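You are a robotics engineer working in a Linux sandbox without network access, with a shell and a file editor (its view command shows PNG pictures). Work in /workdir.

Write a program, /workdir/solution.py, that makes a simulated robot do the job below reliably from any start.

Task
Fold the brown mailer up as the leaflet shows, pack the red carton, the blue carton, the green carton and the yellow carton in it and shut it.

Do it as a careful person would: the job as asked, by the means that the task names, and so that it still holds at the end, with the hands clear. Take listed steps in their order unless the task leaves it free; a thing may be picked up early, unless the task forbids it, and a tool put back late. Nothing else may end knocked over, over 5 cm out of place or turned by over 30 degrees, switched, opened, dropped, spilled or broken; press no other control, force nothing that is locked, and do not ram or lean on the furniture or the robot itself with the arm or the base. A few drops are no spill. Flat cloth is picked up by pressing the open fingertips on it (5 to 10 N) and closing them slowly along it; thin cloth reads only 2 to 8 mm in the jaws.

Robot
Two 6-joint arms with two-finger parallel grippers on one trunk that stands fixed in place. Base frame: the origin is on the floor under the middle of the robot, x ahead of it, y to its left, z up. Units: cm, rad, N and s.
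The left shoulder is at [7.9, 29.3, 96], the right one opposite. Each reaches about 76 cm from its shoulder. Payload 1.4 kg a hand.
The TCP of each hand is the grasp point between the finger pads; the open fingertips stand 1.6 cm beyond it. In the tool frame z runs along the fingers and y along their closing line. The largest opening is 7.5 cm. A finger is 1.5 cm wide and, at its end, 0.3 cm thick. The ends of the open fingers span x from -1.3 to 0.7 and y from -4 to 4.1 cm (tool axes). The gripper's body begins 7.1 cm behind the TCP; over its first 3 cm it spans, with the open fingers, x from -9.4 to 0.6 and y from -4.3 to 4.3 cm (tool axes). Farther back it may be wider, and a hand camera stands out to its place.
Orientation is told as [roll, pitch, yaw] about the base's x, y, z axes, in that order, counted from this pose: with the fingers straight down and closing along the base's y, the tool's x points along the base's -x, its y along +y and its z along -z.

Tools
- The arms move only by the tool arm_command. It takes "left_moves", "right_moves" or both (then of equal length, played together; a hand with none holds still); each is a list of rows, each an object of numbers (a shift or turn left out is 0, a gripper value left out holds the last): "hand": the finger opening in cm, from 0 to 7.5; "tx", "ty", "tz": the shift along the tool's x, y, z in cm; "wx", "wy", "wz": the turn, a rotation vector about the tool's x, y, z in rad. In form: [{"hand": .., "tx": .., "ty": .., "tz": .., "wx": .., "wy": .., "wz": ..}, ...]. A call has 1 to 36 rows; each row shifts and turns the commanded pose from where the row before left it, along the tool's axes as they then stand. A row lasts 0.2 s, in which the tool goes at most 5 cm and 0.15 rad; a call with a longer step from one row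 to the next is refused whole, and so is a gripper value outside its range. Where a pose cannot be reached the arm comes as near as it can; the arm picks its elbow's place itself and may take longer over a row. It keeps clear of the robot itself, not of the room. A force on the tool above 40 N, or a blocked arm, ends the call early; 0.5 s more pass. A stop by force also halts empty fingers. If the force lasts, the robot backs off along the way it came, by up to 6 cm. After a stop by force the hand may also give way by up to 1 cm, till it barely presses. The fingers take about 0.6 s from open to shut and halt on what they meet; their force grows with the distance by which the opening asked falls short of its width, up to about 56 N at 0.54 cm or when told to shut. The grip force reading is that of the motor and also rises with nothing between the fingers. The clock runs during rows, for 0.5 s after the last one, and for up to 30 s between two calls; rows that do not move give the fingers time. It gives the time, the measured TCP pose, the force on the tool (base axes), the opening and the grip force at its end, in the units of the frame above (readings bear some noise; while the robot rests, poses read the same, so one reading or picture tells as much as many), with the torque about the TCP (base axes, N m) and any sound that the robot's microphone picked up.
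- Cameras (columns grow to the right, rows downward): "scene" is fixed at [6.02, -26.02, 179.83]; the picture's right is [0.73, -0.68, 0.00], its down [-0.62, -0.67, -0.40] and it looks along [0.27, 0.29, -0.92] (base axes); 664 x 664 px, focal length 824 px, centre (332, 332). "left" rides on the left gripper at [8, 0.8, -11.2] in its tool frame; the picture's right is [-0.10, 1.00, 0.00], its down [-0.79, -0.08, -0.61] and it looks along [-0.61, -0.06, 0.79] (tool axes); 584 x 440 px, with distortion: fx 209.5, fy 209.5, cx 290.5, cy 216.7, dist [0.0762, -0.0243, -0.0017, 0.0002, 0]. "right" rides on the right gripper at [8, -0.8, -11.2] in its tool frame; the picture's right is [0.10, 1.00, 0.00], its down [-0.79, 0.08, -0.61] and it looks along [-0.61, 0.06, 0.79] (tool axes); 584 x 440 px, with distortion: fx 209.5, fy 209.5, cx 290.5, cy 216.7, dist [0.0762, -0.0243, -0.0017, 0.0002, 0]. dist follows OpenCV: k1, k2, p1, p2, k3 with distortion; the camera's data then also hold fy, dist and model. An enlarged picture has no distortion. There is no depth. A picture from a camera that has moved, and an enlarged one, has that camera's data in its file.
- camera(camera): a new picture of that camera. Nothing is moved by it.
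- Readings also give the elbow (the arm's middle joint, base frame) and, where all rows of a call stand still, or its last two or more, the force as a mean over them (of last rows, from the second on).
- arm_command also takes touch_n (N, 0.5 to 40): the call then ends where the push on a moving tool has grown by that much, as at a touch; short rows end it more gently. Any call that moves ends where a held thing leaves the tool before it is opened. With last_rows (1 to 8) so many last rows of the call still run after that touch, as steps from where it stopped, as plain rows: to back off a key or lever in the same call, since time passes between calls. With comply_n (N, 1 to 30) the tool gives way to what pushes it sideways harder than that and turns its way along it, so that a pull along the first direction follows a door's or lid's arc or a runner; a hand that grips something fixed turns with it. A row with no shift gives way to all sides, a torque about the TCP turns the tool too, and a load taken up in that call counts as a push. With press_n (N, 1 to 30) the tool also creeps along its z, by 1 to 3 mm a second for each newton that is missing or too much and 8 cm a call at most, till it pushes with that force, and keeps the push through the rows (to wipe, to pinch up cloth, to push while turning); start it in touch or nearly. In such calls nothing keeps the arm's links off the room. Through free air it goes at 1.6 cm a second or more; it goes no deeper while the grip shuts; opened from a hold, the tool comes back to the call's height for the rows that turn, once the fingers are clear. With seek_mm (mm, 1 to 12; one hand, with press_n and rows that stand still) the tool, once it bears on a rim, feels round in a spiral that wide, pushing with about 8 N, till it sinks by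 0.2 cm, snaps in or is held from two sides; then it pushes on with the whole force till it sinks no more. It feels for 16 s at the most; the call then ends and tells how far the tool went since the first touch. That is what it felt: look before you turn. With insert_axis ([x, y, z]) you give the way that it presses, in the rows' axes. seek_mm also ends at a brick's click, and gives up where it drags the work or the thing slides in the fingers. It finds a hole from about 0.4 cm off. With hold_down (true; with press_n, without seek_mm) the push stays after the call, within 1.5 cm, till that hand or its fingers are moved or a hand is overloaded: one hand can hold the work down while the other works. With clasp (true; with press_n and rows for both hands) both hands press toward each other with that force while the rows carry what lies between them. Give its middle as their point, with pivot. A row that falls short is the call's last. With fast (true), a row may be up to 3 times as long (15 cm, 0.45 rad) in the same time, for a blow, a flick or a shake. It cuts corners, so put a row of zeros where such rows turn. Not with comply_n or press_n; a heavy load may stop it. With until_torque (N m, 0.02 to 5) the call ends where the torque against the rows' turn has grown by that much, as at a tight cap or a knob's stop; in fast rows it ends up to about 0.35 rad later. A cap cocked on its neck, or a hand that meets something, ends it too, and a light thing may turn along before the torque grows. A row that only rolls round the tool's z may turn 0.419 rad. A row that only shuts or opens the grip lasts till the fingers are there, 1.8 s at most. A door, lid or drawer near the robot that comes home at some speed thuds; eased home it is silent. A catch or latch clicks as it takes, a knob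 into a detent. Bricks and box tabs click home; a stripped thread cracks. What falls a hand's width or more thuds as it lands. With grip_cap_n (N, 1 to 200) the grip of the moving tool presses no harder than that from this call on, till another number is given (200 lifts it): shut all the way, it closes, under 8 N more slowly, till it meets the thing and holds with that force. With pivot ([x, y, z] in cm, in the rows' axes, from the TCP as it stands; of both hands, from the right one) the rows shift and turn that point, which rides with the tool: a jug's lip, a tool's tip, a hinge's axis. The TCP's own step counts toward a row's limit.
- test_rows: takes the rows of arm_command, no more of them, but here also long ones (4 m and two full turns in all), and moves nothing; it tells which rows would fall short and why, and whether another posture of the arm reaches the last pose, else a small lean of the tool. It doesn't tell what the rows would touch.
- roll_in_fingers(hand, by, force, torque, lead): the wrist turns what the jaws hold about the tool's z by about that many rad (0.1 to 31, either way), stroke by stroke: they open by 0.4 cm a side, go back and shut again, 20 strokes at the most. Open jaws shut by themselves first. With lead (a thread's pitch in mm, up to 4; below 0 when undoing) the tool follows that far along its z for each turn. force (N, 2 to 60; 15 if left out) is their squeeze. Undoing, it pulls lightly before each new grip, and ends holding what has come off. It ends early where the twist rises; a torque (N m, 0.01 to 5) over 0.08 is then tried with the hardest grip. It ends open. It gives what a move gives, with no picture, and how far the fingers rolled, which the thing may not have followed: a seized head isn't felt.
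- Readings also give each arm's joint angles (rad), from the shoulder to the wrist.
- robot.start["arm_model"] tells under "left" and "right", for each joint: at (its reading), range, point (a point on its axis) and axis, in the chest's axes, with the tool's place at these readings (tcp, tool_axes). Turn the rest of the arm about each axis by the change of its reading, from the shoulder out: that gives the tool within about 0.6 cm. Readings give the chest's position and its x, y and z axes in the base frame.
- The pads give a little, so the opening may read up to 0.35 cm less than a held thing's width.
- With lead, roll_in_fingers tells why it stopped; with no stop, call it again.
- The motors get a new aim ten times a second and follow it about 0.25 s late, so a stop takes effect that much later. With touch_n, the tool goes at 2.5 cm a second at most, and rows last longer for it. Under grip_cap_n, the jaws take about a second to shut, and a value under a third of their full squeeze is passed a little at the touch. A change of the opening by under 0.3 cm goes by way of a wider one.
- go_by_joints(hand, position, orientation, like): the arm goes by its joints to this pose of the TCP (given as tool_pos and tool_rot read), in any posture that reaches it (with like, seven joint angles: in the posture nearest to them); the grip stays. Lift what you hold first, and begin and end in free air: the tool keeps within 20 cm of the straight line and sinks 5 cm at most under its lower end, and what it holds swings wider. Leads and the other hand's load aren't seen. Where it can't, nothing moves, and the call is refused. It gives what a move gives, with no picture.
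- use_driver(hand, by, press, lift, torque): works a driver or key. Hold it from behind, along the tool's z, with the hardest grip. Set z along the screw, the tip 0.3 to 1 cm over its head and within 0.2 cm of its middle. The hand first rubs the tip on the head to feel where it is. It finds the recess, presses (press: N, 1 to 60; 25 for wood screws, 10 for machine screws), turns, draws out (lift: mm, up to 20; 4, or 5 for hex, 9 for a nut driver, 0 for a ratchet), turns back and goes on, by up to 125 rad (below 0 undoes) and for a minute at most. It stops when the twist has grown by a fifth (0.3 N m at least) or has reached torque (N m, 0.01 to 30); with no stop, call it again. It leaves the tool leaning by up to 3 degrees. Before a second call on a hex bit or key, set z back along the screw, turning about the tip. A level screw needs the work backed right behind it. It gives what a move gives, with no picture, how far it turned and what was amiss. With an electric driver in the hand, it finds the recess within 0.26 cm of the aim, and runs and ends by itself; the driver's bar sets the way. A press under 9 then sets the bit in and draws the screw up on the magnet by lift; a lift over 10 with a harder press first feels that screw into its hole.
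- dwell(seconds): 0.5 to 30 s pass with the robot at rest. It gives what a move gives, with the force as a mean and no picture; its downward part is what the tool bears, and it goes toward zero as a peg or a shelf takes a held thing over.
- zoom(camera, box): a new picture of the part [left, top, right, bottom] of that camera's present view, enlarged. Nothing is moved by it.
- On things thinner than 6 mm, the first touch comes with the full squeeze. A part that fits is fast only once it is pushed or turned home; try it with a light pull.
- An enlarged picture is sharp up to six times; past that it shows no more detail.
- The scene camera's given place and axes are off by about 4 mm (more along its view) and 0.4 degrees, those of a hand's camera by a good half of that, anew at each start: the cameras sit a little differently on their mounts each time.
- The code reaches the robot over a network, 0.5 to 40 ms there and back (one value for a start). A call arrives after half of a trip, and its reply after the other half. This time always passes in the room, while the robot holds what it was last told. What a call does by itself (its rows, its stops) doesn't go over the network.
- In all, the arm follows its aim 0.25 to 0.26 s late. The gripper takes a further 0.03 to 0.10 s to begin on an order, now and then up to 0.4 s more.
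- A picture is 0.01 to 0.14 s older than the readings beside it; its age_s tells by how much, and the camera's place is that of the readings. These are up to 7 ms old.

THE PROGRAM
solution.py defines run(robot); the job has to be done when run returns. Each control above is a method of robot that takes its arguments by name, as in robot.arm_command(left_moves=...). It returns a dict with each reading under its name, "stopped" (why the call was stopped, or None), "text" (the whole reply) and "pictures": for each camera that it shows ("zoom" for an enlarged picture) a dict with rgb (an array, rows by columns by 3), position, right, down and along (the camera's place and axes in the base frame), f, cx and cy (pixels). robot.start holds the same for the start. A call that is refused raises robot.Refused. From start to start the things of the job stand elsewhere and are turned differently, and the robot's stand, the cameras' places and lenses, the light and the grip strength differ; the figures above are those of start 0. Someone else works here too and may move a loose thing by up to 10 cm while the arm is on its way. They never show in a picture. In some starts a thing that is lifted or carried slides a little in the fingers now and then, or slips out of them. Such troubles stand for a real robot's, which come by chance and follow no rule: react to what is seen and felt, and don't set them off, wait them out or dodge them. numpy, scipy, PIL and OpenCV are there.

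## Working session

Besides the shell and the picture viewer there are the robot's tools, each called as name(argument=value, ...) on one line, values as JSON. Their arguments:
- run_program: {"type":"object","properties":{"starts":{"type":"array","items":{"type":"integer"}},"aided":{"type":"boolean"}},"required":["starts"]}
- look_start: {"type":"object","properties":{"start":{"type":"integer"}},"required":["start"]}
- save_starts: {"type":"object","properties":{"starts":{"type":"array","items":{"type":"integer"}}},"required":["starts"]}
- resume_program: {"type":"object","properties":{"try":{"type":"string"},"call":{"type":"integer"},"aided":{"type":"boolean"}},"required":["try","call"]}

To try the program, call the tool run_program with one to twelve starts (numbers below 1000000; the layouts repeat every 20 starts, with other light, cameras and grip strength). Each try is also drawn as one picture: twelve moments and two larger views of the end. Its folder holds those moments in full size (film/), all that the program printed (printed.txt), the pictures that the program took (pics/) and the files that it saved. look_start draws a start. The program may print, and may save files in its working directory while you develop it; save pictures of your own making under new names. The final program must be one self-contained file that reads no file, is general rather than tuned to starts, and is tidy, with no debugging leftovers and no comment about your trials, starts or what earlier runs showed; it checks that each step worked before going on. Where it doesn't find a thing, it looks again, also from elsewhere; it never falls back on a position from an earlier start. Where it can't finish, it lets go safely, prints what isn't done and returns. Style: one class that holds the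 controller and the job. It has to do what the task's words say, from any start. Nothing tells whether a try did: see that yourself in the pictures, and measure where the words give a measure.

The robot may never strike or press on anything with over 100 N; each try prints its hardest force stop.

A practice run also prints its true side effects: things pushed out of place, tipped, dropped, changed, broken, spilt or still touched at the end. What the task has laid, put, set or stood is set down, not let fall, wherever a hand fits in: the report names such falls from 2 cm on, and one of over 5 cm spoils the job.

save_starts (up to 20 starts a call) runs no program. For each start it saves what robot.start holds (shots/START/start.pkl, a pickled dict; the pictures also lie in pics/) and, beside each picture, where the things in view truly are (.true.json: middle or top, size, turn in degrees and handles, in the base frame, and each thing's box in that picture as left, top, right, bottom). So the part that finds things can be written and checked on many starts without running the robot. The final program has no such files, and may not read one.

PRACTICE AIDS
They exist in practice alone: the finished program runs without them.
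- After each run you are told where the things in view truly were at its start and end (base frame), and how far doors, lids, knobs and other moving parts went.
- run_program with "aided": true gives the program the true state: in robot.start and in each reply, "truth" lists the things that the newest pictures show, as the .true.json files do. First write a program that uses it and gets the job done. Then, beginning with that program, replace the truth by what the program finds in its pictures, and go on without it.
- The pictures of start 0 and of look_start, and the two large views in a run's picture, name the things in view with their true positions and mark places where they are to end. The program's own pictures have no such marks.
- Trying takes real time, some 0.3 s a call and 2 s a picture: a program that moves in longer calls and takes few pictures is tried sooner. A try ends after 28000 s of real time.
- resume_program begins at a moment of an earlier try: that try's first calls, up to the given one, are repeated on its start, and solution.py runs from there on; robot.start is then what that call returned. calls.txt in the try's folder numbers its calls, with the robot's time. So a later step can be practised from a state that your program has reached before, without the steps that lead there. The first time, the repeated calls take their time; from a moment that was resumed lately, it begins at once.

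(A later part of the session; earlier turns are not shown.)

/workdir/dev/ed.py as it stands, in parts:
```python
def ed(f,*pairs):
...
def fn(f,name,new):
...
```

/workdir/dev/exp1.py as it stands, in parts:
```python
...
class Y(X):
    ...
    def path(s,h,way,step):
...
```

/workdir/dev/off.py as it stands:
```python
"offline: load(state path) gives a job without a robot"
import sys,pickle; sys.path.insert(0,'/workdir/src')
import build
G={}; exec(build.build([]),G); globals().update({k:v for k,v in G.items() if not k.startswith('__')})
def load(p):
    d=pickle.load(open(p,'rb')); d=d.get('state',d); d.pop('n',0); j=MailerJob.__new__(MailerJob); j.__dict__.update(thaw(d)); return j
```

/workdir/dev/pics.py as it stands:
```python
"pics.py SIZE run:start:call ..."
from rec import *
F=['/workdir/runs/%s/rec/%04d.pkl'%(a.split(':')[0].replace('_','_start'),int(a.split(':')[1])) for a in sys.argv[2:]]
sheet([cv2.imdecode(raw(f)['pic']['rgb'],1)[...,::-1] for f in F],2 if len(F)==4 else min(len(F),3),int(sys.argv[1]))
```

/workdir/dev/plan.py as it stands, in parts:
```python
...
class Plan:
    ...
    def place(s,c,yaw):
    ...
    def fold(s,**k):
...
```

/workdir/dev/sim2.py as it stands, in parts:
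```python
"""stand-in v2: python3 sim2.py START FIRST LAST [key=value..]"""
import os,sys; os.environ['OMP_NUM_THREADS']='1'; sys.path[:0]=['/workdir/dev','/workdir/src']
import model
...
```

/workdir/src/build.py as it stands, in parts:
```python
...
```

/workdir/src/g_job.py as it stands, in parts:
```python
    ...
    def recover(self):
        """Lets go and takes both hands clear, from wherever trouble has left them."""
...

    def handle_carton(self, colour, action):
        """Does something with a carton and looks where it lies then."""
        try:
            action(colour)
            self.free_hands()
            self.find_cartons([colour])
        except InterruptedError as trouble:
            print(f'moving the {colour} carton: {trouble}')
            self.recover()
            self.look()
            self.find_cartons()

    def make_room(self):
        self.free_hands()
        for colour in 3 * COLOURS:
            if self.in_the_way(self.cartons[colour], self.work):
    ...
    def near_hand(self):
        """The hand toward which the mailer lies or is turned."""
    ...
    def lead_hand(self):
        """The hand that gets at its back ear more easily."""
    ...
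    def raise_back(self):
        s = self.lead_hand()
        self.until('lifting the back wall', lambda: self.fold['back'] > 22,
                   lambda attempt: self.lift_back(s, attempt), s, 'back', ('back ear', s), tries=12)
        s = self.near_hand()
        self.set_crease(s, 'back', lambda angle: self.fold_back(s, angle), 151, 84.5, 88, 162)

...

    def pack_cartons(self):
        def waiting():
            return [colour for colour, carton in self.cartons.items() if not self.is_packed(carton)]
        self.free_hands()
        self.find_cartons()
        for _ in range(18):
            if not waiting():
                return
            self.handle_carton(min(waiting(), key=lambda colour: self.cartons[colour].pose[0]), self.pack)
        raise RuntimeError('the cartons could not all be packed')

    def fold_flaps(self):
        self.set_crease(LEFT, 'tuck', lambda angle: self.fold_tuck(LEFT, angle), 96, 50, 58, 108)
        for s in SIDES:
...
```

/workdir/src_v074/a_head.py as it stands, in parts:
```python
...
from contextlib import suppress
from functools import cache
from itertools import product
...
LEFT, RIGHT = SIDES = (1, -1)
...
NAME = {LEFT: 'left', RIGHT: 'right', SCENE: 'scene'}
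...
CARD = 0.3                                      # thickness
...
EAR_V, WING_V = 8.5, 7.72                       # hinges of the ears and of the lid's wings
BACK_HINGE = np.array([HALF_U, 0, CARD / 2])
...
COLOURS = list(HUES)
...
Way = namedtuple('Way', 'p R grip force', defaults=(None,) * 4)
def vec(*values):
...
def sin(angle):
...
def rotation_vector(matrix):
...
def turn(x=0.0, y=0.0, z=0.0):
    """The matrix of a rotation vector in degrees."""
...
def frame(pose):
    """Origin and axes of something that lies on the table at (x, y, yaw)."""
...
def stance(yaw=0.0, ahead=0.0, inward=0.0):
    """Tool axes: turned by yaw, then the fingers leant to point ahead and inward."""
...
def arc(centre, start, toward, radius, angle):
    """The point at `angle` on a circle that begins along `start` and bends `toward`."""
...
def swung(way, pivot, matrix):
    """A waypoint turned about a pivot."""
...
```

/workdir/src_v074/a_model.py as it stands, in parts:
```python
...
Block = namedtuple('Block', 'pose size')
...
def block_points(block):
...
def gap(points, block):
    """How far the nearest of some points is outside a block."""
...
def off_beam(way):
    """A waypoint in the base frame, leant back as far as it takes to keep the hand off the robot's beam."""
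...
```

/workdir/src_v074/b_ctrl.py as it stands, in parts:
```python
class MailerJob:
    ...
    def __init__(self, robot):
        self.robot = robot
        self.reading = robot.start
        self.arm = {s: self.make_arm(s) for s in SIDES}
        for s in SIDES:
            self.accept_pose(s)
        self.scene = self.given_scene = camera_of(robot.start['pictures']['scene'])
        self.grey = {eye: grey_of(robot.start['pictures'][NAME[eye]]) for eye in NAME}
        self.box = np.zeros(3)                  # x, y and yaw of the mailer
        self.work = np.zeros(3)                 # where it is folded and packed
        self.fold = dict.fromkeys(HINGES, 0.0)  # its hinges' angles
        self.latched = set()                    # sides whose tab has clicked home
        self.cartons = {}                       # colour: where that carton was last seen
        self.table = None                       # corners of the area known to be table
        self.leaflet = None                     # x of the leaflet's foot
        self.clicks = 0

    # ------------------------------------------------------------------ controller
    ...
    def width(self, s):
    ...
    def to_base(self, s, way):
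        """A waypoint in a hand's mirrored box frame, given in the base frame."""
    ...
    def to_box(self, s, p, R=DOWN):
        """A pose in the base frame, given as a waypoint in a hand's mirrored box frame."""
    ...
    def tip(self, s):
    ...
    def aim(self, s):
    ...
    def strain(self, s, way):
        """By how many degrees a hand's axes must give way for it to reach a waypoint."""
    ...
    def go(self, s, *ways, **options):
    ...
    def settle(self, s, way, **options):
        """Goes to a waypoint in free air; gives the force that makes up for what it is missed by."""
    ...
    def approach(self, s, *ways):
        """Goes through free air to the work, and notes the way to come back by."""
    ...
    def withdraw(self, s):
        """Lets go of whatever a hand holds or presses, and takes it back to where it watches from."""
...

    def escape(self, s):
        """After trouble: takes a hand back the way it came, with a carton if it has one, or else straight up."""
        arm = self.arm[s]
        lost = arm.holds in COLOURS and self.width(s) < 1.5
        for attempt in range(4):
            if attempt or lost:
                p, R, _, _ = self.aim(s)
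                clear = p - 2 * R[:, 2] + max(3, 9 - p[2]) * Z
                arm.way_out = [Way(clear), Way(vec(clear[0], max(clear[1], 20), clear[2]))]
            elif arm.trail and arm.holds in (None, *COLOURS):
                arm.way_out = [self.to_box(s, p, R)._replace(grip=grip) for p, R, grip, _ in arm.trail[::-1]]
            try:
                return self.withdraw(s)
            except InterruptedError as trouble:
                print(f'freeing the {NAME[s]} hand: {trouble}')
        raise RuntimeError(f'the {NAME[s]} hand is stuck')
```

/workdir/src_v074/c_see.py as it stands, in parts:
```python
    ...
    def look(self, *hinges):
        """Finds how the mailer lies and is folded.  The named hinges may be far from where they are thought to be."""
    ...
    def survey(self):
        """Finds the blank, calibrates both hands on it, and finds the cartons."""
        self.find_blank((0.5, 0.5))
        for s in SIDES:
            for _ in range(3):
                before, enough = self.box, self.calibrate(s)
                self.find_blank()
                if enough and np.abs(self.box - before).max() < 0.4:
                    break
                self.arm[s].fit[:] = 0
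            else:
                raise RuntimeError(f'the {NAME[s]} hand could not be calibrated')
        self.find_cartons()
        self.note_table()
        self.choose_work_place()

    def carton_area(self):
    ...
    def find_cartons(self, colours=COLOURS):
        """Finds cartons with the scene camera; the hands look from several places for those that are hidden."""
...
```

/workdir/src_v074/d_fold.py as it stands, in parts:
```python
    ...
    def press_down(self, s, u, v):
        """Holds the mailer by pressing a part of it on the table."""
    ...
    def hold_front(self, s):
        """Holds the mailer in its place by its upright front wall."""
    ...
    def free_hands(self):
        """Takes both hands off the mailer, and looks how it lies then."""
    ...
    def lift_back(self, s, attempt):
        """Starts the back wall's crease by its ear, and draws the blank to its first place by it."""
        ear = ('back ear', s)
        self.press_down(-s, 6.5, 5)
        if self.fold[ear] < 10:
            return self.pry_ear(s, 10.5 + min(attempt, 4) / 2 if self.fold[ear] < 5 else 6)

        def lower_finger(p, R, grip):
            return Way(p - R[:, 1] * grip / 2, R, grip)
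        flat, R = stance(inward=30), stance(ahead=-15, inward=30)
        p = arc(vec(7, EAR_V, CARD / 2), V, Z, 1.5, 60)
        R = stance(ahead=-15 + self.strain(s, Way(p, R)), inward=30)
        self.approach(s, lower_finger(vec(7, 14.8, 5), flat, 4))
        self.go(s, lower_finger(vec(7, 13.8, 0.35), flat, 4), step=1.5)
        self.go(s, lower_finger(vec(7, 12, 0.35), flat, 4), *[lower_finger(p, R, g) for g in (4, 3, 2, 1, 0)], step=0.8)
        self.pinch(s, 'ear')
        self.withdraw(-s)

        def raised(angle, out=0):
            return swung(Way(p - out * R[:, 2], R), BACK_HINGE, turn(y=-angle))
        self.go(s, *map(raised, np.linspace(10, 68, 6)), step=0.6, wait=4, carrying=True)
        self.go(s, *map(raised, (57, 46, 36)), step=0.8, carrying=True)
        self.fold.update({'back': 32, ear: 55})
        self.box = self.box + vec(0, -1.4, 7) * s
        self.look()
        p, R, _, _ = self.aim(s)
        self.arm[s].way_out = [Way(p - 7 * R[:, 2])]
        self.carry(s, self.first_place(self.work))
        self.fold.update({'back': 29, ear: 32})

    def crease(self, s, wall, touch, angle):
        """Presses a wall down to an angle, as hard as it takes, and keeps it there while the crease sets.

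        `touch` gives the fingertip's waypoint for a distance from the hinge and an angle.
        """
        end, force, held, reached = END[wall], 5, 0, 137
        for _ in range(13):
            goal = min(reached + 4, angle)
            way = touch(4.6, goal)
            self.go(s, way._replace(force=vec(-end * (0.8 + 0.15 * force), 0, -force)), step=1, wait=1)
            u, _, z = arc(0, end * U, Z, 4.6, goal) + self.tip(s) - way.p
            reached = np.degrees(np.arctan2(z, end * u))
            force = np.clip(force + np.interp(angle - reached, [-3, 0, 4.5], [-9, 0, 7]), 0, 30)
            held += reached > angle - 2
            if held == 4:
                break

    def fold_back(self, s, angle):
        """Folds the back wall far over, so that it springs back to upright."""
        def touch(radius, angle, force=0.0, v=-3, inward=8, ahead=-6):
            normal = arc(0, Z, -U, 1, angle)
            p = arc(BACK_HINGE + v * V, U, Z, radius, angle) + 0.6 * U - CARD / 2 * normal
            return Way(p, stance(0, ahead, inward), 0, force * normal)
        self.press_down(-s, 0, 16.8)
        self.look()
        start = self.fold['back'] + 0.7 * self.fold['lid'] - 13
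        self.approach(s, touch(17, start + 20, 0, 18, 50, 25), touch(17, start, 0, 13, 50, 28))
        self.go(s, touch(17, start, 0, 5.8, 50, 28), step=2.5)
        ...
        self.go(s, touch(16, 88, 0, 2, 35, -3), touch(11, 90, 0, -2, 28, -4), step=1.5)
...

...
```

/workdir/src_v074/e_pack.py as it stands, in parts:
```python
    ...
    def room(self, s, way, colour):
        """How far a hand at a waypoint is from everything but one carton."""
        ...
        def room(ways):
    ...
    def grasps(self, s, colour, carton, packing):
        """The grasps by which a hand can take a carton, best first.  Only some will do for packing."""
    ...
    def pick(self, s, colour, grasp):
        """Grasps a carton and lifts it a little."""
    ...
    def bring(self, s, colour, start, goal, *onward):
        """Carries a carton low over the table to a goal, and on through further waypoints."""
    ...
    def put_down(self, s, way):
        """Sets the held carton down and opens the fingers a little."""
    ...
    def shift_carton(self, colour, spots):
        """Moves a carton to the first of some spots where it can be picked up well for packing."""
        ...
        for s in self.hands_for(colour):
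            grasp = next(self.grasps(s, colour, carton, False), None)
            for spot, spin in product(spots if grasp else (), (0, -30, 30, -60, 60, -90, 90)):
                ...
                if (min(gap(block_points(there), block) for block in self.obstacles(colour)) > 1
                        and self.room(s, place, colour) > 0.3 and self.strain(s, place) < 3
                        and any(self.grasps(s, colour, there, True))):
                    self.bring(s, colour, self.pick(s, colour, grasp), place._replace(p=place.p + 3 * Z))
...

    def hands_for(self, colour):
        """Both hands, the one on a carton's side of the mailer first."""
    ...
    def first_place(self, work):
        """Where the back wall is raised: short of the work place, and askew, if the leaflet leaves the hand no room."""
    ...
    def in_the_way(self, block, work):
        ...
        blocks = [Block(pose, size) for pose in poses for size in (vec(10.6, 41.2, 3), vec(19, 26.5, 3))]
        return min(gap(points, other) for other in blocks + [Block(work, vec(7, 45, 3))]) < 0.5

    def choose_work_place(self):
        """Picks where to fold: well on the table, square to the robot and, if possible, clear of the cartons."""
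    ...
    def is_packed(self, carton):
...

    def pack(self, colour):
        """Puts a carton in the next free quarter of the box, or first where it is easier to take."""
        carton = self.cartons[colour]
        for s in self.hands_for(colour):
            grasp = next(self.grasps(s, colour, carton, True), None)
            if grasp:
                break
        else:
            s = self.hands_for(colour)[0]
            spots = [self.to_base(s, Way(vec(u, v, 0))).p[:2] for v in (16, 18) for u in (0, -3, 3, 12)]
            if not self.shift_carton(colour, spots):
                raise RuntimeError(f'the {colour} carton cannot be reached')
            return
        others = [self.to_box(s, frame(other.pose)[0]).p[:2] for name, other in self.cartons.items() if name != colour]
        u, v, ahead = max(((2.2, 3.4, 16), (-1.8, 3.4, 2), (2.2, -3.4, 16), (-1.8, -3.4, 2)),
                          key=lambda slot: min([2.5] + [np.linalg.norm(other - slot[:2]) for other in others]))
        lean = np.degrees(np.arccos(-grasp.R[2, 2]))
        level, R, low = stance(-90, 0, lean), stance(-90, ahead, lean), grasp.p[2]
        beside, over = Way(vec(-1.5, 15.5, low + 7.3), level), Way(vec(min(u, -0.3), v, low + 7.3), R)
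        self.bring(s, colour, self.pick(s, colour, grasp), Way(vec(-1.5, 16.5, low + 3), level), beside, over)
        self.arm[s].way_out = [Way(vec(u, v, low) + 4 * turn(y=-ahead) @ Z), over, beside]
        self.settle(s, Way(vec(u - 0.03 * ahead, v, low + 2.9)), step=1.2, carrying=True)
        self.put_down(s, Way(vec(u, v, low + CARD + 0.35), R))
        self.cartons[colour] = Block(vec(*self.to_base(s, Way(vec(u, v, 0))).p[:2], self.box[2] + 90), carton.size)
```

```bash
cd /workdir && for n in 8 13; do sed -n '/MARK 2/,/MARK 3/p' runs/074_start$n/log.txt | grep -v "withdraw\|press_down\|approach" | cut -c1-150 | head -48; echo; done
```

```text
== MARK 2 call 97 t 110.0 box 29.9,7.9,-10.0/0
-- lifting the back wall
101 119 pry_ear r @7.3,14.2,1.0 e-0.1,0.0,0.0 F-0,-1,2 w0.01  box 29.9,7.9,-10.0/0
102 121 pry_ear r @7.3,14.0,0.0 e-0.0,0.0,0.1 F-2,2,7 w0.01  box 29.9,7.9,-10.0/0
103 122 pry_ear r @7.3,13.5,0.0 e-0.3,-0.0,0.1 F-3,14,6 w0.01  box 29.9,7.9,-10.0/0
104 126 pry_ear r @7.3,12.3,3.2 e0.3,-1.2,0.2 F1,1,-1 w0.01  box 29.9,7.9,-10.0/0 Rbe=14
105 127 pry_ear r @7.3,14.5,3.7 e0.1,-0.1,-0.3 F2,-1,-2 w0.01  box 29.9,7.9,-10.0/0
  look 108 29.9,7.9,-10.0 [B=0] [Rbe=12] | err -0.0,0.0,0.0
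111 133 lift_back r @7.0,12.1,1.3 e-0.2,0.3,-0.0 F-2,2,1 w4.02  box 29.9,7.9,-10.0/0
112 136 lift_back r @7.0,9.2,1.4 e0.5,0.0,-0.0 F4,0,3 w0.23  box 29.9,7.9,-10.0/0 Rbe=58
113 138 pinch r @7.0,9.2,1.4 e0.5,0.0,-0.0 F3,0,2 w0.24  box 29.9,8.0,-10.0/0
117 149 lift_back r @4.6,9.3,2.4 e0.1,-0.6,0.5 F-1,2,2 w0.19  box 28.7,9.0,-13.0/3 B=22 Lid=0 Rbe=62
118 150 lift_back r @5.9,9.2,2.3 e-1.0,0.0,0.0 F-0,0,4 w0.19  box 29.3,8.9,-16.0/0 B=27 Rbe=57
  look 119 29.3,8.9,-16.6 | err -0.2,-0.1,-0.6
121 153 carry r @7.8,9.3,2.3 e0.1,-0.5,0.5 F0,-0,2 w0.19  box 33.9,4.9,-2.0/3 F=2
  look 125 33.0,5.2,-4.3 [B=10] [Rbe=32] | err 0.0,-0.0,-0.3 Rbe-3
132 168 lift_back r @7.0,12.1,1.3 e-1.2,-0.2,1.1 F-3,8,24 w3.93  box 33.1,5.2,-4.0/9
133 170 lift_back r @7.0,9.2,1.4 e0.3,0.2,0.3 F5,1,5 w0.27  box 33.1,5.2,-4.0/9 Rbe=58
134 172 pinch r @7.0,9.2,1.4 e0.3,0.2,0.3 F4,2,5 w0.25  box 33.1,5.2,-4.0/9
139 185 lift_back r @4.6,9.2,2.4 e-0.3,-0.5,0.2 F-1,-0,5 w0.20  box 35.1,7.1,-19.0/1 B=62 Lid=0 Rbe=46
140 187 lift_back r @5.9,9.2,2.3 e0.8,-0.3,0.4 F-3,2,1 w0.20  box 35.2,6.5,-13.0/0 B=33 Rbe=55
  look 141 35.0,6.4,-12.9 | err 0.1,0.0,-0.9
143 189 carry r @5.5,9.9,2.3 e0.7,-0.2,0.3 F-2,0,2 w0.20  box 32.4,4.1,-1.0/0
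  look 147 32.2,4.0,-0.1 [B=29] [Rbe=43] | err 0.0,-0.0,-0.1 Rbe-3
-- folding the back
  look 152 32.2,3.9,-0.1 | err -0.0,-0.1,-0.1
155 203 fold_back l @22.1,5.8,4.9 e-0.3,-0.1,-0.1 F-1,-1,1 w0.00  box 32.2,4.0,0.0/0
156 207 fold_back l @7.1,5.8,17.1 e0.3,0.3,-0.3 F4,1,-1 w0.00  box 32.2,3.9,0.0/3 Lid=8 Rfe=2 Ro=3
157 209 fold_back l @5.9,-2.0,11.2 e0.4,-0.1,0.3 F-3,2,0 w0.00  box 32.2,4.0,0.0/0 B=85 Ro=-0
158 212 fold_back l @2.3,-3.0,3.6 e1.8,-0.5,1.6 F7,2,32 w0.00  box 32.1,3.9,1.0/2 B=101 T=5 Ro=-8 Rt=6
  !! stopped in row 3 (left hand): the force on the tool passed its limit at 42 N ; the commanded pose is now the measured one
159 213 crease l @5.0,-4.5,6.0 e-0.1,0.1,-0.1 F4,-0,12 w1.39  box 32.0,4.0,1.0/1 B=96 Lid=13 T=8 Rbe=44 Ro=-3 Rt=2
folding the back: stopped in row 3 (left hand): the force on the tool passed its limit at 42 N (the readings are from after the stop); the commanded p
  !! stopped in row 3 (left hand): the force on the tool passed its limit at 44 N ; the commanded pose is now the measured one
freeing the left hand: stopped in row 3 (left hand): the force on the tool passed its limit at 44 N (the readings are from after the stop); the comman
  WIDE look 167 9
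  look 167 26.5,3.6,17.5 [B=45] | err 0.0,0.0,-0.5 B-3?
  look 178 26.6,3.7,17.5 | err 0.1,0.1,-0.5
181 236 fold_back l @19.6,5.8,9.9 e-0.5,0.1,0.2 F-3,1,2 w0.00  box 26.5,3.6,18.0/1
182 239 fold_back l @7.1,5.8,17.1 e0.1,-0.1,0.0 F4,-0,0 w0.00  box 26.5,3.6,18.0/1 Lid=4 Rt=-0
183 241 fold_back l @5.9,-2.0,11.2 e0.2,-0.1,-0.0 F-1,2,0 w0.00  box 26.5,3.6,18.0/0 B=86
  !! stopped in row 14 (left hand): the force on the tool passed its limit at 46 N ; the commanded pose is now the measured one
184 245 fold_back l @4.2,-4.3,6.0 e-0.1,0.1,-0.0 F7,1,15 w0.00  box 26.4,3.5,18.0/2 B=103 Lid=10 T=7 Rbe=41 Ro=-9 Rt=6
folding the back: stopped in row 14 (left hand): the force on the tool passed its limit at 46 N (the readings are from after the stop); the commanded 
  !! stopped in row 3 (left hand): the force on the tool passed its limit at 45 N ; the commanded pose is now the measured one
freeing the left hand: stopped in row 3 (left hand): the force on the tool passed its limit at 45 N (the readings are from after the stop); the comman
  WIDE look 192 9
  look 192 21.8,1.4,33.9 [B=51] | err -0.0,0.1,-0.1 B-2?

== MARK 2 call 82 t 88.9 box 29.3,9.2,-30.0/0
-- lifting the back wall
86 99 pry_ear l @7.3,14.2,1.0 e-0.1,-0.1,0.2 F0,-0,2 w0.01  box 29.3,9.2,-30.0/0
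87 100 pry_ear l @7.3,14.0,0.0 e-0.1,-0.0,0.1 F-1,0,8 w0.01  box 29.3,9.2,-30.0/0
88 102 pry_ear l @7.3,13.5,0.0 e-0.1,-0.1,0.2 F2,11,7 w0.01  box 29.3,9.2,-30.0/0
89 106 pry_ear l @7.3,12.3,3.2 e-0.1,-1.1,0.0 F3,1,-1 w0.01  box 29.3,9.2,-30.0/0 Lbe=12
90 107 pry_ear l @7.3,14.5,3.7 e0.1,-0.1,0.2 F-4,0,0 w0.01  box 29.3,9.2,-30.0/0
  look 93 29.3,9.2,-30.0 [B=0] [Lbe=8] | err -0.0,-0.0,-0.0 Lbe-4
96 113 pry_ear l @7.3,14.2,1.0 e-0.1,-0.1,0.2 F0,0,2 w0.00  box 29.3,9.2,-30.0/0
97 115 pry_ear l @7.3,14.0,0.0 e-0.1,-0.1,0.1 F2,2,9 w0.00  box 29.3,9.2,-30.0/0
98 116 pry_ear l @7.3,13.5,0.0 e0.0,-0.0,0.1 F2,9,7 w0.00  box 29.3,9.2,-30.0/0
99 120 pry_ear l @7.3,12.3,3.2 e-0.0,-0.7,0.0 F3,2,-2 w0.00  box 29.3,9.2,-30.0/0 Lbe=56
100 121 pry_ear l @7.3,14.5,3.7 e0.1,-0.1,0.1 F-3,-1,-0 w0.00  box 29.3,9.2,-30.0/0 Lbe=26
  look 103 29.3,9.2,-30.0 [B=-0] [Lbe=21] | err -0.0,-0.0,-0.0 Lbe-5
106 128 lift_back l @7.0,12.1,1.3 e-0.5,-0.4,0.6 F-3,0,6 w3.94  box 29.3,9.2,-30.0/0
107 131 lift_back l @7.0,9.3,1.4 e1.0,0.3,0.1 F1,-1,6 w0.34  box 29.3,9.2,-30.0/0 Lbe=60
108 132 pinch l @7.0,9.3,1.4 e0.9,0.3,0.1 F1,-1,7 w0.34  box 29.3,9.2,-30.0/0
113 146 lift_back l @4.6,9.2,2.4 e-0.1,-0.5,0.3 F-0,-0,6 w0.24  box 25.6,14.0,-45.0/0 B=19 Lid=-0 Lbe=68
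114 148 lift_back l @5.9,9.2,2.3 e0.9,0.1,0.3 F-2,-1,1 w0.21  box 27.2,14.3,-47.0/13 B=4 Lid=5 Lbe=62
121 153 look r @-4.0,27.0,22.0 e-0.1,0.4,-0.1 F1,1,-2 w7.48  box 26.9,14.4,-47.0/13
126 157 look r @4.0,20.0,30.0 e0.1,-0.2,0.0 F0,-1,0 w7.48  box 26.8,14.4,-47.0/13
  GUARD lost
  WIDE look 115 16
  look 115 26.7,14.5,-47.9 | err -0.1,0.1,-0.9 tip-12 B+7 Lid-19 Lbe-26
  GUARD 115  tip -0>1(13) Lid -0>-13(7) Lbe 55>36(62)
131 161 carry l @8.4,8.9,2.3 e-0.2,-0.3,-0.0 F2,1,-2 w0.21  box 31.1,6.5,-19.0/14 Lid=9 T=2
  look 135 30.5,6.2,-18.2 [B=3] [Lbe=34] | err -0.2,-0.0,-0.2
142 177 lift_back l @7.0,12.1,1.3 e-0.4,-0.2,0.5 F-2,1,7 w3.92  box 30.7,6.2,-18.0/4
143 180 lift_back l @7.0,9.2,1.4 e0.6,0.1,-0.1 F-4,-2,5 w0.23  box 30.7,6.2,-18.0/4 Lbe=59
144 181 pinch l @7.0,9.2,1.4 e0.6,0.1,-0.1 F-5,-2,5 w0.23  box 30.7,6.2,-18.0/4
149 194 lift_back l @4.6,9.2,2.4 e-0.5,-0.9,0.3 F-2,-0,4 w0.21  box 31.5,3.3,-1.0/0 B=61 Lid=0 Lbe=42
150 196 lift_back l @5.9,9.3,2.3 e0.8,-0.1,0.4 F-3,-0,0 w0.21  box 31.7,5.1,-10.0/0 B=33 Lbe=56
  look 151 31.9,4.9,-10.2 | err 0.6,-0.3,-0.2
153 197 carry l @5.5,9.4,2.3 e0.5,-0.1,0.2 F-2,-1,1 w0.21  box 31.4,6.6,-17.0/0
  look 157 30.9,6.7,-17.3 [B=29] [Lbe=34] | err -0.1,-0.1,-0.3 Lbe-3
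-- folding the back
  look 162 31.0,6.7,-17.4 | err -0.0,-0.1,-0.4
165 211 fold_back r @22.1,5.8,4.7 e-0.0,-0.1,0.3 F-2,1,2 w0.00  box 31.0,6.8,-17.0/0
166 215 fold_back r @7.1,5.8,17.1 e0.3,0.0,-0.1 F4,-1,-1 w0.00  box 31.0,6.8,-17.0/3 Lid=8 Lo=2
167 217 fold_back r @5.9,-2.0,11.2 e0.3,-0.2,0.2 F-2,4,1 w0.00  box 31.0,6.8,-17.0/0 B=84 Lo=-0
168 220 fold_back r @2.3,-3.0,3.6 e-1.3,0.0,0.8 F-0,2,10 w0.00  box 31.0,6.8,-17.0/0 B=139 Lid=6 Lbe=-3
169 222 crease r @2.3,-3.0,3.2 e-1.3,0.0,0.7 F-1,2,10 w0.00  box 31.0,6.8,-17.0/0 B=143 Lbe=-15
170 224 crease r @1.9,-3.0,2.7 e-1.3,-0.1,0.5 F2,1,17 w0.00  box 31.0,6.8,-17.0/0 B=149 Lbe=-29
171 226 crease r @1.8,-3.0,2.5 e-1.4,-0.1,0.5 F1,-0,16 w0.00  box 31.0,6.8,-17.0/0 B=153 Lbe=-43
172 228 crease r @1.8,-3.0,2.5 e-1.3,-0.0,0.4 F-2,4,8 w0.00  box 31.0,6.8,-17.0/0 Lid=4 Lbe=-52
173 230 crease r @1.8,-3.0,2.5 e-1.3,0.0,0.4 F0,-1,4 w0.00  box 31.0,6.8,-17.0/0
174 233 fold_back r @7.3,0.0,10.0 e-0.1,0.1,-0.1 F2,-3,-0 w0.00  box 31.0,6.8,-17.0/0 B=91 Lid=1 Lbe=-15
  look 177 30.9,6.8,-17.4 [B=90] | err -0.1,-0.0,-0.4 Lbe-10
```

```bash
cd /workdir && cat > /tmp/o2.py <<'EOF'
import sys; sys.path.insert(0,'/workdir/dev')
from off import *
import re
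for n in (1,3,4,5,6,8,9,13):
    j=load('/workdir/runs/074_start%d/state_2.pkl'%n); s=j.lead_hand()
    R=stance(ahead=-15, inward=30); p=arc(vec(7, EAR_V, CARD / 2), V, Z, 1.5, 60); st=j.strain(s,Way(p,R)); R=stance(ahead=-15+st,inward=30); o=[]
    for a in (22,45,68):
      for dx in (0,3,6):
        w=j.to_base(s,swung(Way(p,R),BACK_HINGE,turn(y=-a))); w=w._replace(p=w.p+dx*U); o.append(round(np.degrees(np.linalg.norm(rotation_vector(off_beam(w).R@w.R.T)))))
    L=[l for l in open('/workdir/runs/074_start%d/log.txt'%n) if 'lift_back' in l and '@4.6' in l][0]
    print(n,s,j.box.round(1),j.first_place(j.work).round(1),round(st),o,L[L.index(' e'):].strip())
EOF
python3 /tmp/o2.py
```

```text
1 1 [37.9  5.3  9. ] [37.   2.1  0. ] 0 [0, 0, 0, 0, 0, 0, 0, 0, 0] e-0.4,-0.5,0.1 F-1,0,4 w0.21  box 40.2,3.6,25.0/0 B=62 Lid=0 Lbe=45
3 -1 [33.4 13.6 -0. ] [33.   7.2 -0. ] 0 [0, 0, 0, 0, 0, 0, 0, 0, 0] e-0.2,-0.6,0.3 F-1,-0,4 w0.22  box 34.5,15.5,-13.0/1 B=62 Lid=0 Rbe=48
4 -1 [30.6  5.4 21. ] [32.9 -0.   0. ] 0 [0, 0, 0, 0, 0, 0, 0, 0, 0] e-0.4,-0.6,0.2 F-0,-0,4 w0.19  box 31.4,7.9,6.0/0 B=61 Lid=0 Rbe=45
5 1 [ 28.4  12.2 -18. ] [32.9  0.9 -0. ] 0 [0, 0, 0, 0, 0, 0, 0, 0, 0] e-0.6,-1.3,0.5 F-2,0,7 w0.21  box 29.4,8.5,1.0/0 B=60 Lid=0 Lbe=39
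6 -1 [ 32.4   2.1 -10. ] [32.5  0.9 -0. ] 0 [0, 0, 0, 0, 0, 0, 24, 0, 0] e0.1,-0.7,0.7 F1,-1,-1 w0.22  box 32.1,3.6,-15.0/1 B=40 Lid=0
8 -1 [ 29.9   7.9 -10. ] [32.2  4.  -0. ] 0 [0, 0, 0, 12, 0, 0, 38, 20, 0] e0.1,-0.6,0.5 F-1,2,2 w0.19  box 28.7,9.0,-13.0/3 B=22 Lid=0 Rbe=62
9 1 [35.4  0.9 13. ] [37.  1.  0.] 0 [0, 0, 0, 0, 0, 0, 0, 0, 0] e-0.3,-0.4,0.1 F-0,0,3 w0.19  box 37.7,-0.4,27.0/1 B=62 Lid=0 Lbe=47
13 1 [ 29.3   9.2 -30. ] [ 32.    6.4 -16.8] 0 [0, 0, 0, 0, 0, 0, 0, 0, 0] e-0.1,-0.5,0.3 F-0,-0,6 w0.24  box 25.6,14.0,-45.0/0 B=19 Lid=-0 Lbe=68
```

```bash
cd /workdir && cat > /tmp/e3.py <<'EOF'
import sys; sys.path.insert(0,'/workdir/dev')
from ed import *
# lift_back, flatten_ear
ed('d_fold',"self.press_down(-s, 6.5, 5)","self.press_down(-s, 6.5 if self.fold['back'] < 6 or self.fold[ear] < 10 else 3.5, 5)",
'''    def crease(self, s, wall''','''    def flatten_ear(self, s):
        """Presses a back ear outward, so that it does not prop the back wall up."""
        ear, back = ('back ear', s), self.fold['back']
        self.press_down(-s, 0, 16.8)
        hinge, inside = arc(BACK_HINGE + EAR_V * V, U, Z, 2.2, back), arc(0, Z, -U, 1, back)
        ways = [Way(arc(hinge, V, inside, 3.6, a)) for a in np.linspace(self.fold[ear] + 35, 0, 4)]
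        self.approach(s, Way(ways[0].p + 5 * Z, stance(ahead=back / 2), 0))
        self.go(s, *ways, Way(force=-1.5 * inside), step=1, wait=2)
        self.arm[s].way_out = [Way(ways[-1].p + vec(-2, 4, 5))]
        self.withdraw(s)
        self.fold[ear] = 20

    def crease(self, s, wall''',
'''        self.press_down(-s, 0, 16.8)
        self.look()
        start = self.fold['back']''','''        for side in SIDES:
            if self.fold['back ear', side] > 36:
                self.withdraw(side)
                self.flatten_ear(side)
        self.press_down(-s, 0, 16.8)
        self.look()
        start = self.fold['back']''')
# escape
fn('b_ctrl','escape','''
    def escape(self, s):
        """After trouble: takes a hand back the way it came, or else straight up.  A carton is put back where it was."""
        arm, here = self.arm[s], self.tip(s)
        back = [self.to_box(s, p, R)._replace(grip=grip) for p, R, grip, _ in arm.trail[::-1]]
        while back[1:] and np.linalg.norm(back[1].p - here) < np.linalg.norm(back[0].p - here) + 0.01:
            del back[0]
        loaded = arm.holds in COLOURS and self.width(s) > 1.5
        unload = [way for way in back if loaded and way.grip]
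        for attempt in range(4):
            if attempt or arm.holds in COLOURS and not loaded:
                p, R, _, _ = self.aim(s)
                clear = p - 2 * R[:, 2] + max(3, 9 - p[2]) * Z
                over = Way(unload[0].p + 8 * Z, unload[0].R) if unload else Way(vec(clear[0], max(clear[1], 20), clear[2]))
                arm.way_out = [Way(clear), over, *[Way(way.p) for way in unload[:1]], *unload]
            elif back and (loaded or not arm.holds):
                arm.way_out = back
            try:
                return self.withdraw(s)
            except InterruptedError as trouble:
                print(f'freeing the {NAME[s]} hand: {trouble}')
        raise RuntimeError(f'the {NAME[s]} hand is stuck')
''')
open('/workdir/src/b_ctrl.py','a').write('\n')
ed('b_ctrl',"        self.clicks = 0\n","        self.lead = LEFT                        # the hand that first lifts the blank\n        self.clicks = 0\n")
# packing
fn('e_pack','grasps','''
    def can_reach(self, s, way, colour, strain):
        """Whether a hand gets to a waypoint at a carton without winding up its wrist, touching or straining."""
        x, y, _ = self.to_base(s, way).R[:, 1]
        return (-165 < np.degrees(np.arctan2(-s * x, y)) < 80 and self.room(s, way, colour) > 0.3
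                and self.strain(s, way) < strain)

    def grasp(self, s, colour, carton, packing):
        """The best grasp by which a hand can take a carton, if there is one.  Only some will do for packing."""
        middle = self.to_box(s, frame(carton.pose)[0]).p + max(carton.size[2] - 1.15, 0.8) * Z
        yaw = s * (carton.pose[2] - self.box[2])
        if packing:
            choices = product((0,), (0,), (20, 12, 28, 35), (0, 180))
        else:
            choices = product((0, 15, -15), (0, 12, -12, 24, -24), (15, 30, 0, 40, 46, -15), (0, 180, 90, 270))
        for roll, skew, lean, side in choices:
            across = carton.size[0 if side % 180 else 1]
            if across > 6 and (roll or abs(skew) > 15):
                continue
            R = turn(z=yaw + side + skew) @ stance(0, lean, roll)
            for grip in (min(across + 2.6, 7.5), across + 1.2):
                way = Way(middle + abs(sin(roll)) * Z, R, grip)
                if self.can_reach(s, way, colour, 2 if packing else 5):
                    return way
        return None
''')
ed('e_pack',"next(self.grasps(s, colour, carton, False), None)","self.grasp(s, colour, carton, False)",
"""                        and self.room(s, place, colour) > 0.3 and self.strain(s, place) < 3
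                        and any(self.grasps(s, colour, there, True))):""","""                        and self.can_reach(s, place, colour, 3) and self.grasp(s, colour, there, True)):""",
"""        return min(gap(points, other) for other in blocks + [Block(work, vec(7, 45, 3))]) < 0.5""",
"""        by_ear = self.to_base(self.lead, Way(vec(8.2, 14.4, 0))).p
        blocks += [Block(work, vec(7, 45, 3)), Block(vec(*by_ear[:2], self.box[2]), vec(5.5, 4, 3))]
        return min(gap(points, other) for other in blocks) < 0.5""")
fn('e_pack','pack','''
    def pack(self, colour):
        """Puts a carton in the next free quarter of the box, if it lies well for that."""
        carton = self.cartons[colour]
        for s in self.hands_for(colour):
            grasp = self.grasp(s, colour, carton, True)
            if grasp:
                break
        else:
            return False
        slots = [(2.2, 3.4, 16), (-1.8, 3.4, 2), (2.2, -3.4, 16), (-1.8, -3.4, 2)]
        for other in filter(self.is_packed, self.cartons.values()):
            taken = self.to_box(s, frame(other.pose)[0]).p[:2]
            slots.remove(min(slots, key=lambda slot: np.linalg.norm((taken - slot[:2]) * (1, 2))))
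        u, v, ahead = slots[0]
        lean = np.degrees(np.arccos(-grasp.R[2, 2]))
        level, R, low = stance(-90, 0, lean), stance(-90, ahead, lean), grasp.p[2]
        beside, over = Way(vec(-1.5, 15.5, low + 7.3), level), Way(vec(min(u, -0.3), v, low + 7.3), R)
        self.bring(s, colour, self.pick(s, colour, grasp), Way(vec(-1.5, 16.5, low + 3), level), beside, over)
        self.arm[s].way_out = [Way(vec(u, v, low) + 4 * turn(y=-ahead) @ Z), over, beside]
        self.settle(s, Way(vec(u - 0.03 * ahead, v, low + 2.9)), step=1.2, carrying=True)
        self.put_down(s, Way(vec(u, v, low + CARD + 0.35), R))
        self.cartons[colour] = Block(vec(*self.to_base(s, Way(vec(u, v, 0))).p[:2], self.box[2] + 90), carton.size)
        return True

    def fetch(self, colour):
        """Brings a carton beside the box, if it can be reached."""
        s = self.hands_for(colour)[0]
        return self.shift_carton(colour, [self.to_base(s, Way(vec(u, v, 0))).p[:2]
                                          for v in (16, 18) for u in (0, -3, 3, 12)])

    def make_way(self, colours):
        """Slides the box as little as it takes for a hand to reach one of some cartons."""
        def helps(place):
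            trial = copy(self)
            trial.box = place
            swept = Block((self.box + place) / 2, vec(11, 18.5, 3) + np.abs(place - self.box) * (U + V))
            return (self.table[0, 1] + 13 < place[1] < self.table[1, 1] - 13
                    and place[0] > max(self.table[0, 0] + 7, 30)
                    and all(gap(block_points(self.cartons[colour]), swept) > 0.5 for colour in colours)
                    and any(trial.grasp(s, colour, self.cartons[colour], False) for s in SIDES for colour in colours))
        shifts = sorted(product((-6, -3, 0, 3), (-8, -4, 0, 4, 8), (0,)), key=np.linalg.norm)[1:]
        self.work = next(filter(helps, self.box * (U + V) + shifts), None)
        if self.work is None:
            raise RuntimeError(f'the {colours[0]} carton cannot be reached')
        self.hold_front(self.near_hand())
        self.free_hands()
        self.find_cartons()
''')
ed('a_head',"from functools","from copy import copy\nfrom functools")
fn('g_job','handle_carton','''
    def handle_carton(self, colour, action):
        """Does something with a carton and looks where it lies then.  Gives False if it is out of reach."""
        try:
            if not action(colour):
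                return False
            self.free_hands()
            self.find_cartons([colour])
        except InterruptedError as trouble:
            print(f'moving the {colour} carton: {trouble}')
            self.recover()
            self.look()
            self.find_cartons()
        return True
''')
fn('g_job','pack_cartons','''
    def pack_cartons(self):
        self.free_hands()
        self.find_cartons()
        for _ in range(24):
            waiting = sorted((colour for colour in COLOURS if not self.is_packed(self.cartons[colour])),
                             key=lambda colour: self.cartons[colour].pose[0])
            if not waiting:
                return
            if not any(self.handle_carton(colour, action) for action in (self.pack, self.fetch) for colour in waiting):
                self.make_way(waiting)
        raise RuntimeError('the cartons could not all be packed')
''')
ed('g_job',"        s = self.lead_hand()\n","        s = self.lead\n")
ed('c_see',"        self.choose_work_place()\n","        self.lead = self.lead_hand()\n        self.choose_work_place()\n")
EOF
python3 /tmp/e3.py; tail -c 300 src/e_pack.py | cat -A | tail -4; tail -c 100 src/b_ctrl.py | cat -A; head -3 src/c_see.py
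cat > /tmp/o3.py <<'EOF'
import sys,time; sys.path.insert(0,'/workdir/dev')
from off import *
def dry(j):
    log=[]
    j.pick=lambda s,c,g:(log.append(c[0]+NAME[s][0].upper()),Way(g.p+3*Z,g.R,3))[1]
    for k in 'bring put_down settle free_hands find_cartons'.split(): setattr(j,k,lambda *a,**k:None)
    def hf(s):
        d=j.work-j.box; log.append('WAY%s'%d[:2].round())
        for c,b in j.cartons.items():
            if j.is_packed(b): j.cartons[c]=b._replace(pose=b.pose+d)
        j.box=j.work.copy()
    j.hold_front=hf
    t=time.time()
    try: j.pack_cartons()
    except RuntimeError as e: log.append('FAIL '+str(e))
    return log,round(time.time()-t,1)
if __name__=='__main__':
  for n in (1,3,4,5,6,8,9,13):
    j=load('/workdir/runs/074_start%d/state_6.pkl'%n); print(n,*dry(j))
EOF
python3 /tmp/o3.py
```

```text
        self.hold_front(self.near_hand())$
        self.free_hands()$
        self.find_cartons()$
$
reeing the {NAME[s]} hand: {trouble}')$
        raise RuntimeError(f'the {NAME[s]} hand is stuck')$
$
$

    # ------------------------------------------------------------------ seeing

1 ['bR', 'yR', 'rL', 'rL', 'gL', 'gL'] 0.4
3 ['rL', 'bR', 'gL', 'yL'] 0.1
4 ['rL', 'gL', 'yR', 'bR', 'bR'] 0.1
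5 ['rL', 'gL', 'bR', 'FAIL the yellow carton cannot be reached'] 0.6
6 ['bR', 'rL', 'yR', 'gL'] 0.0
8 ['rL', 'bR', 'bR', 'yR', 'yR', 'FAIL the green carton cannot be reached'] 7.8
9 ['rL', 'gL', 'yR', 'bR', 'bR'] 0.2
13 ['bR', 'yR', 'rL', 'rL', 'gL', 'gL'] 0.2
```

```bash
cd /workdir && ls runs/074_start8/rec | head -3; ls runs/074_start13/rec | head -3; cd dev && python3 pics.py 500 074_8:3 074_13:3 074_5:3 074_1:3
```

```text
0003.pkl
0005.pkl
0007.pkl
0003.pkl
0005.pkl
0007.pkl
```

View /tmp/m.png

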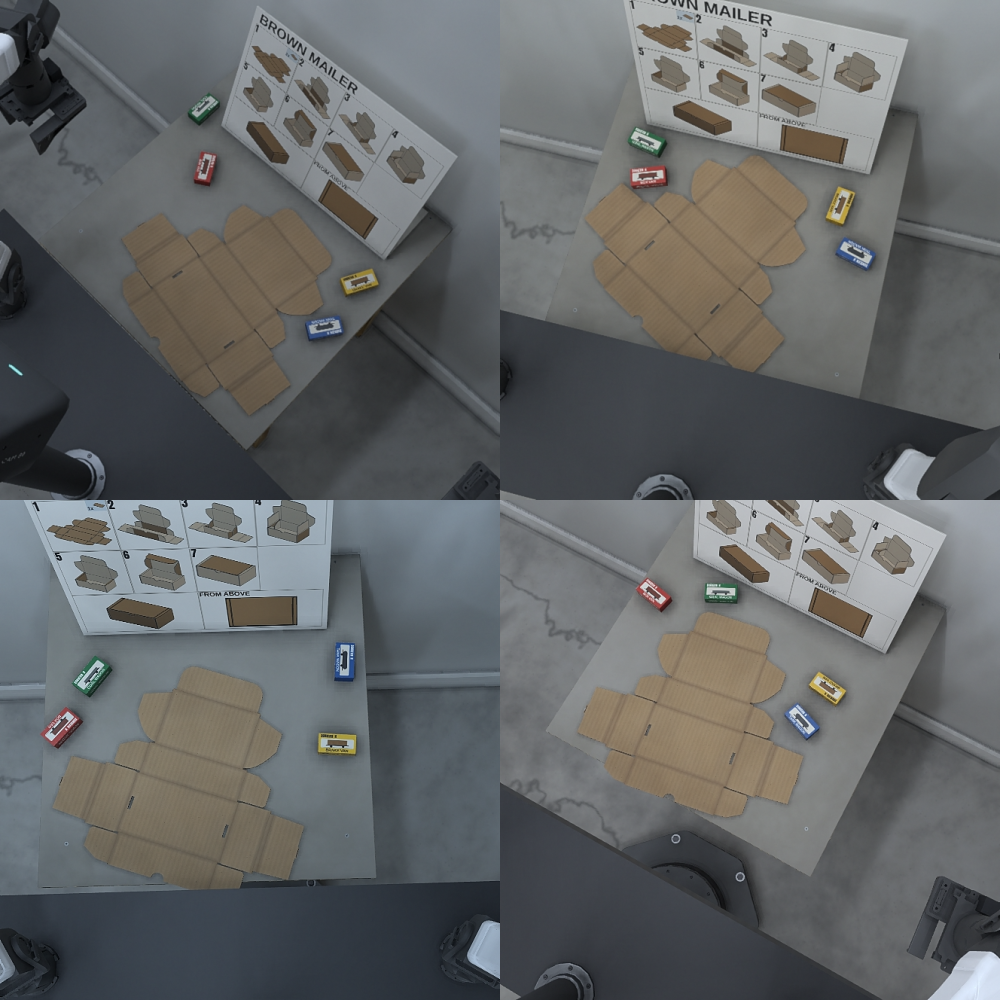

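```bash
cd /workdir && cat src/a_see.py | sed -n 1,75p; grep -n "leaflet" src/*.py | cut -c1-150; ls runs | tr '\n' ' ' | tail -c 900
```

```text
# A camera: place, axes (right, down, along), focal length, centre, distortion and picture size.
Camera = namedtuple('Camera', 'p R f centre dist size')

# A picture with its camera: colours, how brown and how light it is, and the depth of what blocks the view.
View = namedtuple('View', 'camera hsv brown light blocked')


def camera_of(picture):
    axes = np.column_stack([picture['right'], picture['down'], picture['along']])
    return Camera(np.array(picture['position'], float), Rotation.from_matrix(axes).as_matrix(),
                  vec(picture['f'], picture.get('fy', picture['f'])), vec(picture['cx'], picture['cy']) - 0.5,
                  picture.get('dist'), np.array(picture['rgb'].shape[1::-1]))


def mounted(lens, p, R, fit):
    """The camera of a hand that is at a pose."""
    return lens._replace(p=p + R @ (lens.p + fit[18:21]), R=R @ turn(*fit[21:]) @ lens.R)


def fit_arm(arm, sightings):
    """An arm's calibration, from pairs of joint readings and the place that its camera had."""
    stiffness = np.repeat([0.03, 0.2, 0.1, 0.3], 6)

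    def misfit(fit):
        errors = [stiffness * fit]
        for q, seen in sightings:
            p, R = true_pose(arm, q, fit)
            camera = mounted(arm.lens, p, R, fit)
            swing = seen.R @ camera.R.T
            errors += [seen.p + swing @ (p - camera.p) - p, 17 * cv2.Rodrigues(swing)[0][:, 0]]
        return np.concatenate(errors)
    now = misfit(arm.fit)
    slopes = np.column_stack([(misfit(arm.fit + step) - now) / 0.05 for step in 0.05 * np.eye(24)])
    return arm.fit - np.linalg.lstsq(slopes, now, rcond=None)[0]


def depth(camera, points):
    return (points - camera.p) @ camera.R[:, 2]


def project(camera, points):
    local = (points - camera.p) @ camera.R
    flat = local[..., :2] / np.maximum(local[..., 2:], 0.5)
    if camera.dist is not None:
        k1, k2, p1, p2, k3 = camera.dist
        r2 = np.minimum((flat ** 2).sum(-1, keepdims=True), 3.3)
        flat = flat * (1 + r2 * (k1 + r2 * (k2 + r2 * k3)) + 2 * (flat @ vec(p2, p1))[..., None]) + r2 * vec(p2, p1)
    return flat * camera.f + camera.centre


def grey_of(picture):
    """The colour that grey has for a camera, from a picture that is mostly grey."""
    rgb = cv2.blur(picture['rgb'].astype('f4'), (5, 5)).reshape(-1, 3)
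    rgb = rgb[rgb[:, 1] >= np.percentile(rgb[:, 1], 40)] + 1
    return np.median(rgb / rgb[:, 1:2], axis=0)


def view_of(picture, grey, camera, solids):
    """Prepares a picture.  `solids` are the corners of convex things that may block the view."""
    rgb = cv2.GaussianBlur(picture['rgb'].astype('f4') / grey, (0, 0), 0.7)
    blocked = np.full(rgb.shape[:2], 1e3, 'f4')
    for points in sorted(solids, key=lambda points: -depth(camera, points).min()):
        nearest = depth(camera, points).min()
        if nearest > 2:
            hull = cv2.convexHull(project(camera, points).astype('i4'))
            cv2.fillConvexPoly(blocked, hull, nearest)
            cv2.polylines(blocked, [hull], True, nearest, int(min(1 + camera.f[0] / nearest, 30)))
    brown = (rgb[..., 0] - rgb[..., 2]) / (rgb[..., 0] + rgb[..., 2] + 12)
    return View(camera, cv2.cvtColor(rgb, cv2.COLOR_RGB2HSV), np.clip(brown / 0.25, 0, 1.3),
                np.log(rgb.sum(2) + 30), blocked)


def sample(view, image, points):
    """An image's values where some points appear; nan outside the picture."""
    pixels = project(view.camera, points)
src/b_ctrl.py:22:        self.leaflet = None                     # x of the leaflet's foot
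src/c_see.py:98:                return self.find_leaflet(view)
src/c_see.py:107:    def find_leaflet(self, view):
src/c_see.py:108:        """Finds the foot of the leaflet, where the table beyond the blank turns white."""
src/c_see.py:112:        self.leaflet = x[0, np.argmax(rise > 0.2) + 3]
src/e_pack.py:4:        """Blocks that a hand must keep out of: robot, leaflet, mailer and all cartons but one."""
src/e_pack.py:5:        blocks = [BEAM] + [Block(vec(self.leaflet + 10 + z / 4, 0, 0), vec(20, 200, z + 5)) for z in range(0, 30, 5)]
src/e_pack.py:105:        """Where the back wall is raised: short of the work place, and askew, if the leaflet leaves the hand no room."""
src/e_pack.py:106:        x = np.clip(self.leaflet - 27.5, 32, work[0])
src/e_pack.py:107:        return vec(x, work[1], np.copysign(4 * max(x + 27.5 - self.leaflet, 0), self.box[2]))
src/e_pack.py:122:        places = [vec(min(x, self.leaflet - 19), y, 0) for x in (nearest, nearest + 1.5)
src/z_dev.py:111:        MailerJob.find_blank(s, *a); s.say('  blank', fm(s.box, 2), s.tr(), 'leaflet', s.leaflet)
tart14 018_start14 019_start14 020_start14 021_start14 022_start14 023_start14 024_start14 025_start14 026_start14 027_start14 028_start14 029_start14 030_start14 031_start14 032_start14 033_start14 034_start14 035_start14 036_start14 037_start14 038_start14 039_start14 040_start14 041_start14 042_start14 043_start14 044_start14 045_start14 047_start10 047_start14 047_start9 048_start10 048_start14 049_start14 050_start14 051_start14 052_start14 053_start14 054_start14 055_start14 056_start14 057_start14 058_start14 059_start14 060_start14 061_start14 062_start14 063_start14 064_start14 065_start14 066_start14 067_start14 068_start14 069_start14 070_start0 070_start1 070_start2 070_start3 070_start4 070_start5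 070_start6 070_start7 071_start0 071_start10 071_start7 072_start10 073_start10 074_start1 074_start13 074_start3 074_start4 074_start5 074_start6 074_start8 074_start9 075_start6 
```

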